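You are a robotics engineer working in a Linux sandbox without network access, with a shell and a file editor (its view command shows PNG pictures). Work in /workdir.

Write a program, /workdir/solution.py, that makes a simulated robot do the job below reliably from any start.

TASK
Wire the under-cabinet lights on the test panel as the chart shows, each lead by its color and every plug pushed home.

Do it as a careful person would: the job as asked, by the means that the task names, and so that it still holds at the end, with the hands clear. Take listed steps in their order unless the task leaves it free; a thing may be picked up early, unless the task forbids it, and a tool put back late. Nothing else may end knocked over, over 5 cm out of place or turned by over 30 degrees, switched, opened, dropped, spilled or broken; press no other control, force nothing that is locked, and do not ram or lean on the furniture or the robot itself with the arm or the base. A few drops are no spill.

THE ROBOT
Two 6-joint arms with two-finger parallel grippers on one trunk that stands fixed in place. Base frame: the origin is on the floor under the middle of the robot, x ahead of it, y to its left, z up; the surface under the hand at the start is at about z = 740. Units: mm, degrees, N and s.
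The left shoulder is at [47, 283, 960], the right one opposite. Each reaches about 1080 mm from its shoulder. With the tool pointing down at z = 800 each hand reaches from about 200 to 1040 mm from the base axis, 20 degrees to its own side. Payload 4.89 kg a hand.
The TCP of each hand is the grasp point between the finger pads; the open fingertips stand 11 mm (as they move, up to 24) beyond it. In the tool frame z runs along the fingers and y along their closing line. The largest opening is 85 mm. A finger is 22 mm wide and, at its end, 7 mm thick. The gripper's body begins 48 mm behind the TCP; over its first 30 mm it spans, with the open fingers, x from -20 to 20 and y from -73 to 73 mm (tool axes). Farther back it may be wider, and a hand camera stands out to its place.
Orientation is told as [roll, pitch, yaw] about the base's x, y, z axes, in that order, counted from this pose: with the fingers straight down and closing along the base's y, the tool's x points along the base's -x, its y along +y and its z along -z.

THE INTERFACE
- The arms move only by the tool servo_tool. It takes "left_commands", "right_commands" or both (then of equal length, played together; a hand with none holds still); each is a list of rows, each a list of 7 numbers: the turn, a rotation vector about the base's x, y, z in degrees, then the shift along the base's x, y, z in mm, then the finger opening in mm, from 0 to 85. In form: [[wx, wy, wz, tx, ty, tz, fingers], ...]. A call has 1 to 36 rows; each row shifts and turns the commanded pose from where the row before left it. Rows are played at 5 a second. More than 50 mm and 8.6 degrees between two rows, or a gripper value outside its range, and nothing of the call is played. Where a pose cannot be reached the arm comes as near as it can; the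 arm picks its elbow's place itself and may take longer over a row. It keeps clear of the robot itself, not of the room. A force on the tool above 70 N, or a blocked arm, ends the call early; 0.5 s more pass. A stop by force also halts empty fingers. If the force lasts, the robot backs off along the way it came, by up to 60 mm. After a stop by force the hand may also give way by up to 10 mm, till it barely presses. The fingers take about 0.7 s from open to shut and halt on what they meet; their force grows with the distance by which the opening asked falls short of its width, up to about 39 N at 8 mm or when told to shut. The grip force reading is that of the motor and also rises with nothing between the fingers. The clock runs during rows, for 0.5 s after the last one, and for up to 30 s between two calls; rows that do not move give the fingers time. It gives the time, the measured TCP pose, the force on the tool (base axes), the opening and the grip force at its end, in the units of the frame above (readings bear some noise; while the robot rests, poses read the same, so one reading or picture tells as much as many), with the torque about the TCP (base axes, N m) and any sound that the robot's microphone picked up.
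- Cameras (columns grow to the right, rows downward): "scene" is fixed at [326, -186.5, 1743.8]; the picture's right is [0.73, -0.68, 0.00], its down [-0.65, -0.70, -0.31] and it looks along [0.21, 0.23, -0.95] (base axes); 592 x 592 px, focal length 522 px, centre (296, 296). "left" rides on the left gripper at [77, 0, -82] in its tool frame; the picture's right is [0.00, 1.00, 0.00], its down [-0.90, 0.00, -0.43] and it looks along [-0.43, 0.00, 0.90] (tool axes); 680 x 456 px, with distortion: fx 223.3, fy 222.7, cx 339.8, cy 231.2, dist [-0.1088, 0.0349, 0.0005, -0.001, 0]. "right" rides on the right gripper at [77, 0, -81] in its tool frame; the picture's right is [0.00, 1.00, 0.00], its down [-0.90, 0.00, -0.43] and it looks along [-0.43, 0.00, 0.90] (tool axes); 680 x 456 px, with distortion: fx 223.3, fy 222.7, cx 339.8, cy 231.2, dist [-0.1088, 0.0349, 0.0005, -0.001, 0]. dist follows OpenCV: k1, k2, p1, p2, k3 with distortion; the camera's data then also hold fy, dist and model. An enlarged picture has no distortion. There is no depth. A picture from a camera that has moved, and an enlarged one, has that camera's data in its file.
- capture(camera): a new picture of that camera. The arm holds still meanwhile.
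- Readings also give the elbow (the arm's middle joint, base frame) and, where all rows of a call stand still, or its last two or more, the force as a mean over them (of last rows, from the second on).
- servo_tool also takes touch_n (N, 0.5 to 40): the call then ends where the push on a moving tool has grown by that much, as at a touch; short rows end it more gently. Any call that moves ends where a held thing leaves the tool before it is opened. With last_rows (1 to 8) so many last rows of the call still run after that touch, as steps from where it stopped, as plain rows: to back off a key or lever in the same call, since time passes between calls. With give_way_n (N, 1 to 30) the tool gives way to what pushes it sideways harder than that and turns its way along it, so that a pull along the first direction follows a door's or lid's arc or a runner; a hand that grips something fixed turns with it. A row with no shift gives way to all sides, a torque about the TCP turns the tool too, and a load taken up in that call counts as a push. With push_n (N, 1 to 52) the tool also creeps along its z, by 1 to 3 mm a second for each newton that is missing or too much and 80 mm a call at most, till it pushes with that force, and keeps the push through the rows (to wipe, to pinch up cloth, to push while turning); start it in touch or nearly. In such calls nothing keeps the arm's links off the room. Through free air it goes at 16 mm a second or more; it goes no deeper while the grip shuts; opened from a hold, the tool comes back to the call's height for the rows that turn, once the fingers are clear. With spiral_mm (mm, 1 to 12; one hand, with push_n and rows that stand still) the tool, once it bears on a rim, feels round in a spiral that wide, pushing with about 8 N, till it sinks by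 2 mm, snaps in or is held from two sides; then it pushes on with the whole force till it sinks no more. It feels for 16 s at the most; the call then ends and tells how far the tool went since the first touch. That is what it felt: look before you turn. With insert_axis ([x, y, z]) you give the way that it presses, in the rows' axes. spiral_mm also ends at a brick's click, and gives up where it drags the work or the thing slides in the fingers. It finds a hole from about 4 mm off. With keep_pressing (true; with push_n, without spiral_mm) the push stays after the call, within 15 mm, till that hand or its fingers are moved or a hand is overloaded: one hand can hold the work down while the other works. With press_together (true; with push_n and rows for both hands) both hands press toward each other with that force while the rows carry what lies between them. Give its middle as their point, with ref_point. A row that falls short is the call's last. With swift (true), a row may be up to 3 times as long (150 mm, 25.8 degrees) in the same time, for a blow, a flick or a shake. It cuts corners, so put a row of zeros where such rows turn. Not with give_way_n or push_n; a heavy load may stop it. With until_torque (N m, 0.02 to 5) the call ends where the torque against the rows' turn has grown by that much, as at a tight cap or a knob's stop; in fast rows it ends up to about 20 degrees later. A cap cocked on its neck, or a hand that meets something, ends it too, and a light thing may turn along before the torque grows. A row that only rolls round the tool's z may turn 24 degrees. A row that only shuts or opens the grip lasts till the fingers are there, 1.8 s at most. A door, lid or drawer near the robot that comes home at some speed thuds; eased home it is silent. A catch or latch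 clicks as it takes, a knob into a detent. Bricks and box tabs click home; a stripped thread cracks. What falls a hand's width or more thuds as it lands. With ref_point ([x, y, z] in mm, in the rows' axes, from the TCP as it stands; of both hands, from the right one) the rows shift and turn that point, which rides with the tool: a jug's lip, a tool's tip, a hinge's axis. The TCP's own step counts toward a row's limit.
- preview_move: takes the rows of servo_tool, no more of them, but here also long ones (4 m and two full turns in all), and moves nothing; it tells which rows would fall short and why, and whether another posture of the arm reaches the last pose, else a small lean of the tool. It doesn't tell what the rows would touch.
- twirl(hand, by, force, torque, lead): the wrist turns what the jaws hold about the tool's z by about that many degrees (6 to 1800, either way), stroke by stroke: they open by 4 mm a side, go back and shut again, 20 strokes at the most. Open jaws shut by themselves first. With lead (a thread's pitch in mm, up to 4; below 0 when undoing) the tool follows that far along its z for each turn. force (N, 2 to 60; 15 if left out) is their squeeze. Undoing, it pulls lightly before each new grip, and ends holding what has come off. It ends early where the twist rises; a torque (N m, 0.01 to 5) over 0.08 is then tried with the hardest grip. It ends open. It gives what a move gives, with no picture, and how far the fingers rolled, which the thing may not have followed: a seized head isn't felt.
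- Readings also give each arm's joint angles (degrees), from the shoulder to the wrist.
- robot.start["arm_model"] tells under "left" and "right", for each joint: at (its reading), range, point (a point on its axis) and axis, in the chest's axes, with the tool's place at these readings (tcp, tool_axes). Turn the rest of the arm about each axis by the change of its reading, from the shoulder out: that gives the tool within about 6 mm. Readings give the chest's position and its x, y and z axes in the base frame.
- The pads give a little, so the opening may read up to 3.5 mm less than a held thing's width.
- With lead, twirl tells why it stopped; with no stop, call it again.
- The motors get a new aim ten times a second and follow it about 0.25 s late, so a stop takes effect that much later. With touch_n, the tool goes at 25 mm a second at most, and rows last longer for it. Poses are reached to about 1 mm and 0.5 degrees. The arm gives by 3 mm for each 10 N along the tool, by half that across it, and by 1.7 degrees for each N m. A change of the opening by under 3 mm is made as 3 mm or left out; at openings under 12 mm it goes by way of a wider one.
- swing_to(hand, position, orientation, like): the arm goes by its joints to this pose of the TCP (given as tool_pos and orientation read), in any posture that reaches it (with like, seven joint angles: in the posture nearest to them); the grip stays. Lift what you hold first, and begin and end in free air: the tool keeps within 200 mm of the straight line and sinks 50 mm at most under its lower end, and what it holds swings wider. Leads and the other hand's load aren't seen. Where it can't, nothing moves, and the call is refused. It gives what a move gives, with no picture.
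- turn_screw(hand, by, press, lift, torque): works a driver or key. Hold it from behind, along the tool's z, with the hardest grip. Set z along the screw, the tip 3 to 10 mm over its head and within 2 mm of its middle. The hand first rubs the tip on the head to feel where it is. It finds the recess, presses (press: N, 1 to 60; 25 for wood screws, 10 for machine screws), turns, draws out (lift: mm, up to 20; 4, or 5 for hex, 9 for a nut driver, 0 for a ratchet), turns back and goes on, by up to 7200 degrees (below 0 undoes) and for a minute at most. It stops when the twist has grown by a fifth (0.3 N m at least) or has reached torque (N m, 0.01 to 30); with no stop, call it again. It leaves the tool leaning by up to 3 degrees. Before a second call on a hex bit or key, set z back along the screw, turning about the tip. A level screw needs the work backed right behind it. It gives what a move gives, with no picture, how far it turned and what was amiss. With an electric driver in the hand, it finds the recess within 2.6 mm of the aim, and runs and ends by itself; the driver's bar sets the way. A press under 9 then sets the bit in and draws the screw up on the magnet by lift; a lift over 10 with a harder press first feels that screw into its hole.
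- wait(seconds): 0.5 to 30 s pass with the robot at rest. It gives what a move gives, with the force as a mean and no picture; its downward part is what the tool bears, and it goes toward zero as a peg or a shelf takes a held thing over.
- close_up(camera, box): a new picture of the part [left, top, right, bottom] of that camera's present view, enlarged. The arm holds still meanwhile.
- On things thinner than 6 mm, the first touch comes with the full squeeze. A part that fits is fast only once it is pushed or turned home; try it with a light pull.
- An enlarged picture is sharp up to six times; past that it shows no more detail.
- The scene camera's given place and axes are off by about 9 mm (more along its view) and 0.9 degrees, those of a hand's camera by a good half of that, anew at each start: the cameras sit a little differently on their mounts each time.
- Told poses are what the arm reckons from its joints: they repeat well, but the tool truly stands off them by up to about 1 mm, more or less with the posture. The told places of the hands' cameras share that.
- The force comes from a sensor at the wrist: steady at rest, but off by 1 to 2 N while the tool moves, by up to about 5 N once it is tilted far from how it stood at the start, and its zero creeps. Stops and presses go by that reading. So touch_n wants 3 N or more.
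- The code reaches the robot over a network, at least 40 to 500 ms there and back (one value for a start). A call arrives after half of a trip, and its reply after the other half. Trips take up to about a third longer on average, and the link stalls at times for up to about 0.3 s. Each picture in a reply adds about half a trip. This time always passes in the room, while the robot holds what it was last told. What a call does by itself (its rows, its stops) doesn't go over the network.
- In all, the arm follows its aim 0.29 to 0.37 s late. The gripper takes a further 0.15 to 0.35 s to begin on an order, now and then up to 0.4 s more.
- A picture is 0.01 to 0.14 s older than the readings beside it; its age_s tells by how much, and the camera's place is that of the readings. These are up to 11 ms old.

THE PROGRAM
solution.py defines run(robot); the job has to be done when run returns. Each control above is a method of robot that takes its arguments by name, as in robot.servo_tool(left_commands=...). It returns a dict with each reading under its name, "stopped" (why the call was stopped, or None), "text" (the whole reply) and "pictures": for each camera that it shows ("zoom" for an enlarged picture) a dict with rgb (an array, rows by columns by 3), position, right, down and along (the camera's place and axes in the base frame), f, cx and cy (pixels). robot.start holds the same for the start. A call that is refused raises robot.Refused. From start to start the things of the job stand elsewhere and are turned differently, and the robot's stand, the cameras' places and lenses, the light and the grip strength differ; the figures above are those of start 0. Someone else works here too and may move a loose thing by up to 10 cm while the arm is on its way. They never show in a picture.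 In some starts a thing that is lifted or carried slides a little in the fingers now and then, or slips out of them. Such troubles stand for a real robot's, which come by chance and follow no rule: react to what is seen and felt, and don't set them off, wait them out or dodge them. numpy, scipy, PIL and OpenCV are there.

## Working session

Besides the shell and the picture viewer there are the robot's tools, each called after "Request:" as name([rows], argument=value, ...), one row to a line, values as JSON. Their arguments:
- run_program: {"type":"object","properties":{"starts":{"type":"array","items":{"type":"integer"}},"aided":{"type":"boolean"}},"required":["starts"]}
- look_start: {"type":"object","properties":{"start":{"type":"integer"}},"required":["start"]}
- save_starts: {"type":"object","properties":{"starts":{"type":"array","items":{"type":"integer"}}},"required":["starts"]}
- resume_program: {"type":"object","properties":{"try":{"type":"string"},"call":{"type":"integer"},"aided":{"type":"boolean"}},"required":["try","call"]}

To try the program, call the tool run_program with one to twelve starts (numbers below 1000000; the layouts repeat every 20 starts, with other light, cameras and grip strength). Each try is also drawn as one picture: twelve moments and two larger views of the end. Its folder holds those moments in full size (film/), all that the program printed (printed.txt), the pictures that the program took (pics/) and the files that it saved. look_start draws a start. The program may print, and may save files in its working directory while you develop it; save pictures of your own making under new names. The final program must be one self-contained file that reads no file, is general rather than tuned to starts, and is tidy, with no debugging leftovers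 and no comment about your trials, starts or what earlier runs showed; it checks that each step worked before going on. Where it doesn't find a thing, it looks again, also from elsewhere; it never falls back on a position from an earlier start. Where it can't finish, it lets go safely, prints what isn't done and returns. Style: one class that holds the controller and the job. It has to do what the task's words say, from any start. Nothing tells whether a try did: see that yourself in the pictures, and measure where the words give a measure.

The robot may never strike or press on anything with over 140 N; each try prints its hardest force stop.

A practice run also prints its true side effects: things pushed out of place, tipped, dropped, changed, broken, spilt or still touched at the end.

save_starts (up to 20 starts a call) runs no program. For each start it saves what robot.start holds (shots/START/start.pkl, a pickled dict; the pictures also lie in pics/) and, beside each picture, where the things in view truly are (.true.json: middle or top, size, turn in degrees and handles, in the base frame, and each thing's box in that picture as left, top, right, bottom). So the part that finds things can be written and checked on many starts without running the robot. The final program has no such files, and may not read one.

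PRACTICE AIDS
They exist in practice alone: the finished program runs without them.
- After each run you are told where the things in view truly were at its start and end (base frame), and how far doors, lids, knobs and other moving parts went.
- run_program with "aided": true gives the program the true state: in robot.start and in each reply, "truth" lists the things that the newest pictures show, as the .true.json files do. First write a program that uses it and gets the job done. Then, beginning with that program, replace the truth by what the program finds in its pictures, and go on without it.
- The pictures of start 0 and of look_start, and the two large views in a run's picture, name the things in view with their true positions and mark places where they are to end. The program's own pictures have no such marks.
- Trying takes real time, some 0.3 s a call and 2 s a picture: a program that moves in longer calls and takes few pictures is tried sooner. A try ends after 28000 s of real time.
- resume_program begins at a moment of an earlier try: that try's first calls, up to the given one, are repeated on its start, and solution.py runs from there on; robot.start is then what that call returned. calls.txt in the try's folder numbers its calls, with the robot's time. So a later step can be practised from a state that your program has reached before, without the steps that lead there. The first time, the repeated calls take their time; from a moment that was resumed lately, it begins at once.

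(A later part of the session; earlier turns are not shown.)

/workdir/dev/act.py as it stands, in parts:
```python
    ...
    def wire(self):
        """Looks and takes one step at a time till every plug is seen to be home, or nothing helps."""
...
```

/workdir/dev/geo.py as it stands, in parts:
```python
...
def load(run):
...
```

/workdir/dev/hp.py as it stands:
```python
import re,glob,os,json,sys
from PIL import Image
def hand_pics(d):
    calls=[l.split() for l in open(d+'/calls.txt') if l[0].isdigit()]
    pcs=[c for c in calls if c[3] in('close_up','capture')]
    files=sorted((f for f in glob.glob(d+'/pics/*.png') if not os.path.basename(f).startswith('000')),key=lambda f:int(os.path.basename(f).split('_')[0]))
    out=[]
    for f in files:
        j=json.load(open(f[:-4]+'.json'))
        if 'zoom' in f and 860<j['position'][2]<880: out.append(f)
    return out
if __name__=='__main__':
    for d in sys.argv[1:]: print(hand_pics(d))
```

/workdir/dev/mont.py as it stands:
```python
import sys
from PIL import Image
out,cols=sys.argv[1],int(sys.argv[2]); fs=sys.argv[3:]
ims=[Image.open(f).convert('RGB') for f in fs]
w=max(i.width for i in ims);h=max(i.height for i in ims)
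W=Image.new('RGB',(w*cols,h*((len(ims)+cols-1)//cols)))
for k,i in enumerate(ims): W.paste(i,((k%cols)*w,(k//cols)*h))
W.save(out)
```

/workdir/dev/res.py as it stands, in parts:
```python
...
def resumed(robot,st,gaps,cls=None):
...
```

```bash
cd /workdir && cut -c1-170 runs/013_start28/log.txt | sed -e 's/w [0-9]>[A-Z]* c[0-9]* \[\] | //g' | sed -n 1,22p; grep -v '^  ' runs/013_start28/log.txt | sed -e 's/w [0-9]>[A-Z]* c[0-9]* \[\] | //g' | cut -c1-150; cp runs/013_start28/sv04.png /tmp/m.png
```

```text
  540 l n3 [-36.7, 155.2, 49.0, -0.2, 0.0, 0.3] [0.4, 0.5, 0.8] gap 12.3 e0.5  
  542 l n4 [-31.4, 155.1, 49.2, 0.2, 0.2, -0.2] [-0.7, 0.3, 0.6] gap 12.3 e0.4  
  545 l n16 [-21.6, 155.2, 51.4, 0.1, 0.2, -0.2] [-4.2, 1.2, 6.1] gap 12.3 e12.2 {'touch_n': 20} stopped in row 14 (left hand): the force on the tool changed by as much a
  547 l n4 [-29.4, 155.0, 47.0, 0.1, 0.1, 0.3] [0.1, 0.1, 0.3] gap 12.3 e2.8  
  548 l n4 [-35.0, 155.3, 45.7, 0.2, -14.4, -0.2] [-0.6, 1.5, 0.4] gap 12.3 e0.3  
  552 l n16 [-17.6, 155.2, 45.4, -0.2, -13.9, -0.1] [-11.6, 1.6, 1.5] gap 12.3 e4.2 {'touch_n': 20} heard: snap 
  554 l n3 [-17.7, 155.2, 45.3, -0.2, -14.2, -0.1] [-3.3, 0.1, -1.5] gap 12.3 e1.6  
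  555 l n3 [-17.7, 155.1, 45.2, -0.2, -14.4, -0.1] [-0.6, 0.9, 0.3] gap 12.3 e0.9  
  557 l n18 [-17.8, 155.1, 45.2, -0.2, -14.4, -0.0] [-0.1, 1.7, 0.1] gap 12.3 e4.0 {'touch_n': 3} stopped in row 5 (left hand): the force on the tool changed by as much a
  558 l n3 [-17.6, 155.0, 45.3, 0.3, -14.0, -0.1] [-5.3, 2.6, 1.0] gap 12.3 e1.3  
RESULT True
  560 l n3 [-17.7, 155.0, 45.3, 0.3, -14.1, -0.1] [-0.3, 1.3, -0.1] gap 22.4 e1.4  
  561 l n3 [-17.5, 155.0, 100.1, 0.3, -14.1, -0.1] [-0.3, 1.2, 0.4] gap 22.4 e0.2  
  564 l n12 [-150.2, -20.3, 490.6, 0.2, -0.1, -0.1] [-0.1, 0.6, 0.6] gap 22.4 e0.7  
564 SURVEY 1 sb0 d0 l0 y SENSOR c2 [[-93, 126, 15]] | b  c3 [[-249, 55, -13], [-248, -10, -11]]
564 PLUG yellow [-93. 126.  15.] 15 left DOOR
  573 l n11 [-92.3, 126.4, 110.3, 0.1, 0.1, 15.1] [0.0, 1.0, 1.0] gap 22.4 e0.5  
573 plug [-92.7 126.2  15. ] [-93.2 126.7  14. ] 0.92
  575 l n4 [-96.8, 126.0, 36.3, -0.3, 0.0, 14.2] [0.3, 0.4, 1.0] gap 22.4 e0.5  
  577 l n13 [-96.8, 126.1, 24.1, -0.3, 0.0, 14.2] [-0.1, 0.6, 1.4] gap 22.4 e12.1 {'touch_n': 3} stopped in row 8 (left hand): the force on the tool changed by as much as
  578 l n2 [-97.5, 125.5, 25.3, 0.2, 0.2, 14.2] [-0.1, 0.6, 1.2] gap 22.4 e0.5  
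  580 l n3 [-97.5, 125.5, 25.3, 0.2, 0.2, 13.7] [0.4, 0.3, 1.4] gap 12.3 e0.5  
RESULT True
564 SURVEY 1 sb0 d0 l0 y SENSOR c2 [[-93, 126, 15]] | b  c3 [[-249, 55, -13], [-248, -10, -11]]
564 PLUG yellow [-93. 126.  15.] 15 left DOOR
573 plug [-92.7 126.2  15. ] [-93.2 126.7  14. ] 0.92
603 SURVEY 2 sb0 d0 l0 y SENSOR>DOOR c2 [] | b  c3 [[-249, 55, -13], [-248, -10, -11]]
603 RELAY black [-422.   48.] 0 left -88 to [-306, 260] -90
619 cord [-1.5 -0.1]
639 SURVEY 3 sb0 d1 l1 y SENSOR>DOOR c2 [] | b  c2 [[-141, 227, 5], [-138, 288, -9]]
639 PLUG black [-138.  288.   -9.] -9 left DRIVER
648 plug [-138.5  288.4   -9. ] [-138.   291.6   -6.5] 0.85
679 SURVEY 4 sb0 d0 l0 y SENSOR>DOOR c2 [] | b DRIVER c4 [[-113, 210, 9]]
679 PLUG black [-113.  210.    9.] 9 left POWER
687 plug [-112.6  209.8    9. ] [-113.4  211.5    5. ] 0.82
720 inspect [ -18 -355    0] [ -13.8 -354.8    0. ] 0.97
722 inspect [ -18 -260    0] [ -13.5 -259.8    0. ] 0.97
723 inspect [ -18 -165    0] [ -15. -165.   -1.] 0.9
725 inspect [-18 -80   0] [-15.  -79.8   0. ] 0.89
726 inspect [-18 -40   0] [-13.8 -39.8   1. ] 0.95
728 inspect [-18   0   0] [-13.8   0.5   2. ] 0.97
736 inspect [-18  40   0] [-13.2  40.8   0. ] 0.95
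737 inspect [-18  80   0] [-14.   79.5  -4. ] 0.54
739 inspect [-18 155   0] [-13.2 155.2   2. ] 0.94
740 inspect [-18 235   0] [-12.8 235.5   2. ] 0.67
```

```bash
cd /workdir; cat > dev/tail_e3.py <<'E'

def run(robot):
    w=resumed(robot,'/workdir/runs/010_start34/st22.pkl',{'left':16,'right':22})
    w.wire()
E
cat dev/core.py dev/see.py dev/act.py dev/dbg.py dev/res.py dev/tail_e3.py > solution.py; python -m py_compile solution.py; for t in 749 815 1001 1250 1618 1698; do awk -v t=$t '$2>t-6 && $2<t+1 && $4=="servo_tool"' runs/010_start34/calls.txt | tail -1; done
```

```text
361 749.4 s servo_tool
392 815.1 s servo_tool
479 1001.2 s servo_tool
597 1250.0 s servo_tool
759 1618.0 s servo_tool
799 1698.4 s servo_tool
```

Request:
resume_program(try="010_start34", call=392)

```text
start 34: the program ran to its end; ended at 1116 s after 151 calls; force stops 0; side effects: none; picture: runs/014_start34/film.png
truly, at the start (base frame, mm): white link lead middle [473.0, 302.0, 742.0]; white barrel plug middle [560.0, 373.0, 746.0], turned -72.0 degrees; white barrel plug middle [591.0, 298.0, 746.0], turned -75.0 degrees; black link lead middle [469.0, 162.0, 742.0]; black barrel plug middle [584.0, 194.0, 746.0], turned -88.0 degrees; black barrel plug middle [569.0, 112.0, 746.0], turned -99.0 degrees; white link lead middle [494.0, -29.0, 742.0]; white barrel plug middle [600.0, 17.0, 746.0], turned -88.0 degrees; white barrel plug middle [603.0, -66.0, 746.0], turned -88.0 degrees; yellow link lead middle [455.0, -106.0, 744.0]; yellow barrel plug middle [567.0, -116.0, 746.0], turned -117.0 degrees; yellow barrel plug middle [537.0, -193.0, 746.0], turned -115.0 degrees; white link lead middle [490.0, -241.0, 742.0]; white barrel plug middle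 [606.0, -261.0, 746.0], turned -122.0 degrees; white barrel plug middle [561.0, -331.0, 746.0], turned -122.0 degrees; wiring chart middle [904.0, 107.0, 873.0], turned -89.0 degrees
truly, at the end (base frame, mm): white link lead middle [549.0, -60.0, 754.0]; white barrel plug middle [656.0, 0.0, 770.0], turned -90.0 degrees; white barrel plug middle [656.0, -125.0, 770.0], turned -90.0 degrees; black link lead middle [551.0, 195.0, 753.0]; black barrel plug middle [656.0, 275.0, 770.0], turned -90.0 degrees; black barrel plug middle [656.0, 120.0, 770.0], turned -90.0 degrees; white link lead middle [570.0, -177.0, 752.0]; white barrel plug middle [656.0, -40.0, 770.0], turned -90.0 degrees; white barrel plug middle [656.0, -315.0, 770.0], turned -90.0 degrees; yellow link lead middle [559.0, 166.0, 759.0]; yellow barrel plug middle [656.0, 195.0, 770.0], turned 94.0 degrees; yellow barrel plug middle [656.0, 80.0, 770.0], turned -90.0 degrees; white link lead middle [565.0, -90.0, 754.0]; white barrel plug middle [656.0, 40.0, 770.0], turned -90.0 degrees; white barrel plug middle [656.0, -220.0, 770.0], turned -90.0 degrees; wiring chart middle [904.0, 107.0, 873.0], turned -89.0 degrees
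```

```bash
cd /workdir; grep -v '^  ' runs/014_start34/log.txt | sed -e 's/w [0-9]>[A-Z]* c[0-9]* \[\] | //g' | cut -c1-150; sed -i 's/    w.wire()/    w.wire()/' dev/tail_e3.py
```

```text
818 SURVEY 1 sb0 d0 l0 y  c10 [[-166, 203, 87], [-105, 141, -9]] | b  c2 [[-268, 54, -9], [-255, -9, 5]]
818 RELAY yellow [-283.  192.] 0 left -82 to [-306, 180] -90
830 cord None
834 SURVEY 2 sb1 d1 l1 y  c11 [[-166, 203, 87], [-104, 140, -9]] | b  c3 [[-268, 54, -9], [-255, -9, 7]]
834 RELAY yellow [-274.  218.] 0 left -133 to [-306, 180] -90
848 cord None
854 SURVEY 3 sb2 d2 l2 y  c11 [[-166, 203, 87], [-105, 141, -9]] | b  c2 [[-268, 54, -9], [-255, -9, 5]]
854 PLUG yellow [-105.  141.   -9.] -9 right DOOR
871 plug [-104.7  141.1   -9. ] [-103.2  140.1   -9. ] 0.93
906 SURVEY 4 sb0 d0 l0 y DOOR c9 [[-159, 202, 135]] | b  c2 [[-267, 53, -9], [-255, -10, 5]]
906 PLUG yellow [-159.  202.  135.] 135 left SENSOR
923 plug [-159.4  201.8  135. ] [-159.9  202.3  135.5] 0.93
955 SURVEY 5 sb0 d0 l0 y SENSOR>DOOR c3 [] | b  c2 [[-268, 54, -9], [-255, -9, 5]]
955 RELAY black [-432.   18.] 0 left -82 to [-378, 30] -90
976 cord [0. 0.]
997 SURVEY 6 sb0 d1 l1 y SENSOR>DOOR c3 [] | b  c2 [[-219, 71, -5], [-215, -9, 5]]
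997 PLUG black [-215.   -9.    5.] 5 left POWER
1008 plug [-215.1   -9.1    5. ] [-214.8   -9.6    3.5] 0.79
1043 SURVEY 7 sb0 d0 l0 y SENSOR>DOOR c4 [] | b POWER c3 [[-193, 105, 65]]
1043 PLUG black [-193.  105.   65.] 65 left DRIVER
1054 plug [-193.2  105.3   65. ] [-193.9  103.8   63.5] 0.75
1088 inspect [ -18 -355    0] [ -13.5 -355.2   -1. ] 0.96
1091 inspect [ -18 -260    0] [ -13.2 -259.8    0. ] 0.96
1093 inspect [ -18 -165    0] [ -13.8 -165.    -1. ] 0.94
1095 inspect [-18 -80   0] [-13.8 -79.8   1. ] 0.95
1098 inspect [-18 -40   0] [-14.2 -39.8   1. ] 0.95
1100 inspect [-18   0   0] [-13.5   0.2   1. ] 0.97
1109 inspect [-18  40   0] [-13.5  40.2   0. ] 0.92
1111 inspect [-18  80   0] [-13.5  79.8  -2. ] 0.57
1113 inspect [-18 155   0] [-13.2 155.    0. ] 0.96
1116 inspect [-18 235   0] [-12.8 235.    2. ] 0.74
```

Request:
resume_program(try="010_start34", call=479)

```text
start 34: the program ran to its end; ended at 1374 s after 188 calls; force stops 0; side effects: none; picture: runs/015_start34/film.png
truly, at the start (base frame, mm): white link lead middle [473.0, 302.0, 742.0]; white barrel plug middle [560.0, 373.0, 746.0], turned -72.0 degrees; white barrel plug middle [591.0, 298.0, 746.0], turned -75.0 degrees; black link lead middle [469.0, 162.0, 742.0]; black barrel plug middle [584.0, 194.0, 746.0], turned -88.0 degrees; black barrel plug middle [569.0, 112.0, 746.0], turned -99.0 degrees; white link lead middle [494.0, -29.0, 742.0]; white barrel plug middle [600.0, 17.0, 746.0], turned -88.0 degrees; white barrel plug middle [603.0, -66.0, 746.0], turned -88.0 degrees; yellow link lead middle [455.0, -106.0, 744.0]; yellow barrel plug middle [567.0, -116.0, 746.0], turned -117.0 degrees; yellow barrel plug middle [537.0, -193.0, 746.0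], turned -115.0 degrees; white link lead middle [490.0, -241.0, 742.0]; white barrel plug middle [606.0, -261.0, 746.0], turned -122.0 degrees; white barrel plug middle [561.0, -331.0, 746.0], turned -122.0 degrees; wiring chart middle [904.0, 107.0, 873.0], turned -89.0 degrees
truly, at the end (base frame, mm): white link lead middle [549.0, -60.0, 754.0]; white barrel plug middle [656.0, 0.0, 770.0], turned -90.0 degrees; white barrel plug middle [656.0, -125.0, 770.0], turned -90.0 degrees; black link lead middle [550.0, 203.0, 757.0]; black barrel plug middle [656.0, 275.0, 770.0], turned -90.0 degrees; black barrel plug middle [656.0, 120.0, 770.0], turned -90.0 degrees; white link lead middle [570.0, -177.0, 752.0]; white barrel plug middle [656.0, -40.0, 770.0], turned -90.0 degrees; white barrel plug middle [656.0, -315.0, 770.0], turned -90.0 degrees; yellow link lead middle [558.0, 147.0, 773.0]; yellow barrel plug middle [656.0, 80.0, 769.0], turned 84.0 degrees; yellow barrel plug middle [656.0, 195.0, 770.0], turned 90.0 degrees; white link lead middle [565.0, -90.0, 754.0]; white barrel plug middle [656.0, 40.0, 770.0], turned -90.0 degrees; white barrel plug middle [656.0, -220.0, 770.0], turned -90.0 degrees; wiring chart middle [904.0, 107.0, 873.0], turned -89.0 degrees
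```

```bash
cd /workdir; grep -v '^  ' runs/015_start34/log.txt | sed -e 's/w [0-9]>[A-Z]* c[0-9]* \[\] | //g' | cut -c1-150; awk '$1>=818&&$1<=854' runs/014_start34/log.txt | cut -c1-140; python dev/hp.py runs/014_start34; ls runs/015_start34/film
```

```text
1019 SURVEY 2 sb0 d0 l0 y  c21 [[-264, 72, -45], [-326, 197, 105]] | b  c2 [[-255, -12, 3], [-264, 52, -7]]
1019 RELAY yellow [-390.  202.] -8 left -15 to [-342, 180] -90
1034 cord None
1039 SURVEY 3 sb1 d1 l1 y  c39 [[-263, 71, -45], [-326, 197, 105]] | b  c2 [[-255, -9, 7], [-267, 54, -7]]
1039 RELAY yellow [-416.  175.] 0 left -132 to [-306, 180] -90
1061 cord None
1066 SURVEY 4 sb2 d2 l2 y  c9 [[-325, 197, 121], [-265, 71, -37]] | b  c2 [[-255, -9, 7], [-262, 53, -7]]
1066 RELAY yellow [-413.   93.] -3 left -64 to [-318, 180] -90
1087 cord [ 0.6 -0.4]
1108 SURVEY 5 sb0 d3 l3 y  c20 [[-154, 213, -5], [-220, 136, 1]] | b  c2 [[-269, 53, 3], [-255, -9, 5]]
1108 PLUG yellow [-154.  213.   -5.] -5 left SENSOR
1120 plug [-154.4  212.8   -5. ] [-153.9  212.5   -6. ] 0.95
1155 SURVEY 6 sb0 d0 l0 y SENSOR c4 [[-218, 134, -9]] | b  c2 [[-269, 53, 3], [-255, -9, 5]]
1155 PLUG yellow [-218.  134.   -9.] -9 left DOOR
1166 plug [-218.1  134.2   -9. ] [-217.3  133.2  -10.5] 0.94
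1203 SURVEY 7 sb0 d0 l0 y SENSOR>DOOR c16 [] | b  c3 [[-255, -9, 5], [-269, 53, 3]]
1203 RELAY black [-437.   16.] 0 left -83 to [-306, 260] -90
1224 cord [-0.5 -0.1]
1246 SURVEY 8 sb0 d1 l1 y SENSOR>DOOR c17 [] | b  c2 [[-136, 224, 5], [-147, 296, -9]]
1246 PLUG black [-147.  296.   -9.] -9 left DRIVER
1257 plug [-147.4  296.3   -9. ] [-146.9  298.6   -7. ] 0.83
1294 SURVEY 9 sb0 d0 l0 y SENSOR>DOOR c16 [] | b DRIVER c2 [[-114, 209, 5]]
1294 PLUG black [-114.  209.    5.] 5 left POWER
1305 plug [-113.6  208.8    5. ] [-113.4  209.5    5.5] 0.81
1346 inspect [ -18 -355    0] [ -13.2 -354.8    0. ] 0.96
1348 inspect [ -18 -260    0] [ -13.5 -259.8   -1. ] 0.97
1351 inspect [ -18 -165    0] [ -13.8 -165.    -1. ] 0.94
1353 inspect [-18 -80   0] [-13.8 -79.8   1. ] 0.95
1355 inspect [-18 -40   0] [-14.2 -39.5   1. ] 0.95
1357 inspect [-18   0   0] [-13.8   0.2   1. ] 0.97
1367 inspect [-18  40   0] [-14.   40.2   0. ] 0.94
1369 inspect [-18  80   0] [-13.8  79.8  -2. ] 0.54
1371 inspect [-18 155   0] [-13.2 154.8   1. ] 0.97
1373 inspect [-18 235   0] [-12.8 235.    2. ] 0.75
  818 l n2 [-149.7, -20.3, 490.0, 0.0, -0.2, -0.1] [-1.5, 0.1, -0.2] gap 16.5 e0.4  
818 SURVEY 1 sb0 d0 l0 w 3>PANTRY c4 [] | w 1>RANGE c3 [] | w 2>SINK c3 [] | y  c10 [[-166, 203, 87], [-105, 141, -9]] | b  c2 [[-268, 54, -
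818 RELAY yellow [-283.  192.] 0 left -82 to [-306, 180] -90
  830 l n13 [-283.9, 192.3, 109.9, 0.0, 0.0, -82.3] [-1.2, 0.3, 0.3] gap 16.5 e0.8  
830 cord None
  834 l n13 [-149.8, -20.5, 490.1, -0.1, 0.3, -0.1] [-1.3, 0.3, 0.6] gap 16.5 e0.5  
834 SURVEY 2 sb1 d1 l1 w 3>PANTRY c4 [] | w 1>RANGE c3 [] | w 2>SINK c3 [] | y  c11 [[-166, 203, 87], [-104, 140, -9]] | b  c3 [[-268, 54, -
834 RELAY yellow [-274.  218.] 0 left -133 to [-306, 180] -90
  848 l n19 [-273.7, 217.5, 109.8, 0.1, -0.3, -133.6] [-1.0, 0.4, 0.1] gap 16.5 e1.0  
848 cord None
  854 l n19 [-149.5, -20.6, 490.1, -0.1, 0.2, 0.1] [-1.2, 0.0, -0.5] gap 16.5 e0.7  
854 SURVEY 3 sb2 d2 l2 w 3>PANTRY c4 [] | w 1>RANGE c3 [] | w 2>SINK c3 [] | y  c11 [[-166, 203, 87], [-105, 141, -9]] | b  c2 [[-268, 54, -
854 PLUG yellow [-105.  141.   -9.] -9 right DOOR
['runs/014_start34/pics/479_zoom.png', 'runs/014_start34/pics/505_zoom.png', 'runs/014_start34/pics/544_zoom.png', 'runs/014_start34/pics/569_zoom.png']
00_811s.png
01_857s.png
02_905s.png
03_955s.png
04_1006s.png
05_1059s.png
06_1059s.png
07_1120s.png
08_1181s.png
09_1246s.png
10_1312s.png
11_1374s.png
```

```bash
cd /workdir && ls runs/014_start34/pics | grep png | head -30 | paste -s; python - <<'E'
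import glob,json
for f in sorted(glob.glob('runs/014_start34/pics/*.json'))[:30]:
    j=json.load(open(f)); print(f.split('/')[-1], round(j['position'][2]), end='; ')
E
```

```text
442_left.png	443_right.png	445_zoom.png	446_zoom.png	447_zoom.png	448_zoom.png	449_zoom.png	450_zoom.png	453_zoom.png	455_zoom.png	456_zoom.png	457_zoom.png	458_zoom.png	459_zoom.png	460_zoom.png	462_zoom.png	464_zoom.png	465_zoom.png	466_zoom.png	467_zoom.png	468_zoom.png	469_zoom.png	472_zoom.png	479_zoom.png	490_zoom.png	491_zoom.png	492_zoom.png	493_zoom.png	494_zoom.png	495_zoom.png
442_left.json 1309; 443_right.json 1202; 445_zoom.json 1311; 446_zoom.json 1310; 447_zoom.json 1310; 448_zoom.json 1310; 449_zoom.json 1310; 450_zoom.json 1310; 453_zoom.json 931; 455_zoom.json 1311; 456_zoom.json 1311; 457_zoom.json 1311; 458_zoom.json 1311; 459_zoom.json 1311; 460_zoom.json 1311; 462_zoom.json 930; 464_zoom.json 1311; 465_zoom.json 1311; 466_zoom.json 1311; 467_zoom.json 1311; 468_zoom.json 1311; 469_zoom.json 1311; 472_zoom.json 930; 479_zoom.json 869; 490_zoom.json 1310; 491_zoom.json 1310; 492_zoom.json 1310; 493_zoom.json 1310; 494_zoom.json 1310; 495_zoom.json 1310; 
```

```bash
cd /workdir && python dev/mont.py /tmp/m.png 2 runs/014_start34/pics/{453,462}_zoom.png runs/015_start34/film/11*.png runs/014_start34/film/11*.png
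```

```text
(no output)
```

View /tmp/m.png

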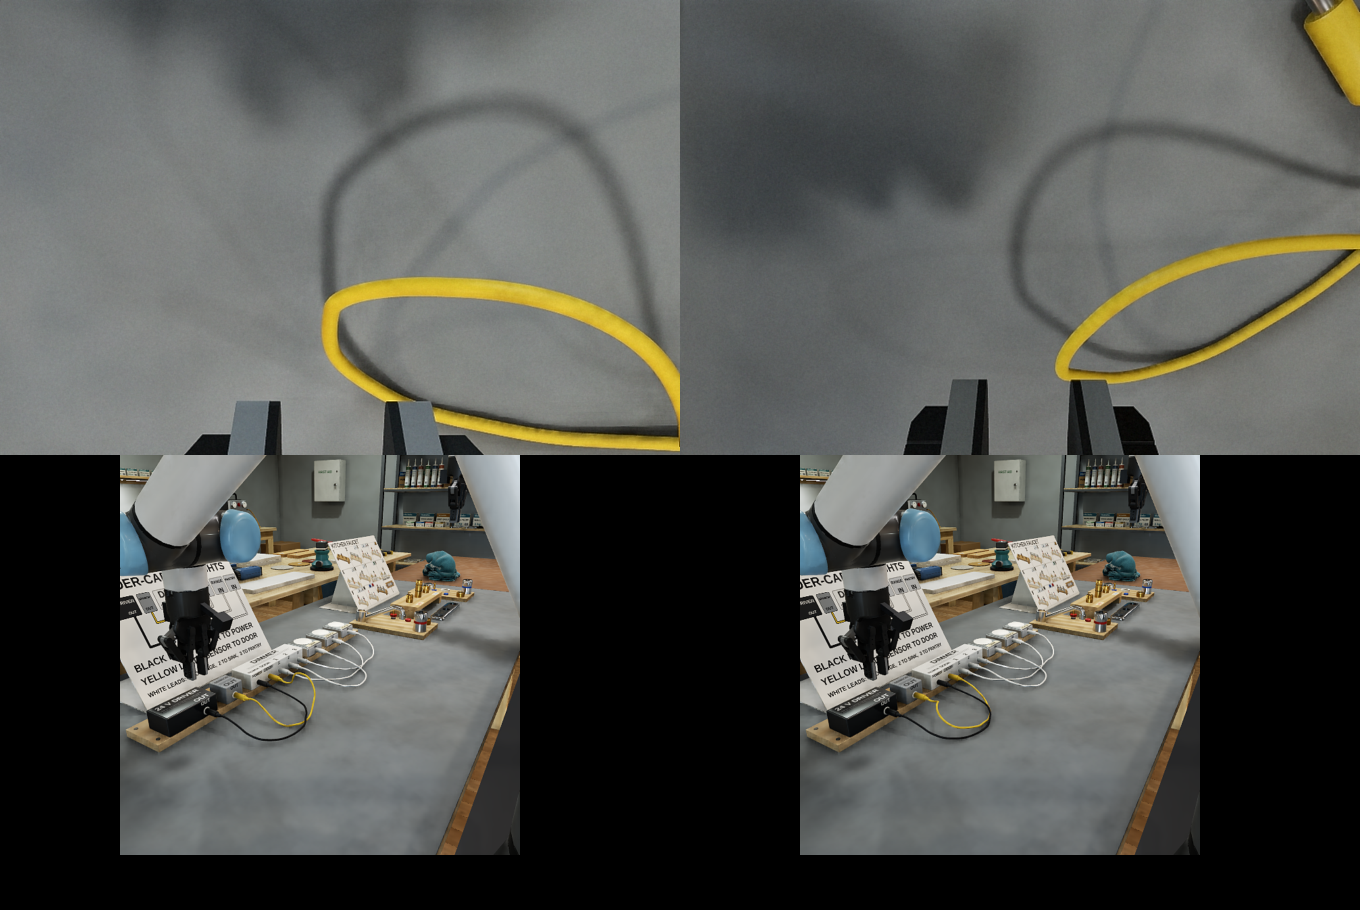

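```bash
cd /workdir && sh dev/build.sh && awk 'length>120{print FILENAME": "FNR}' dev/core.py dev/act.py dev/see.py
```

```text
(no output)
```

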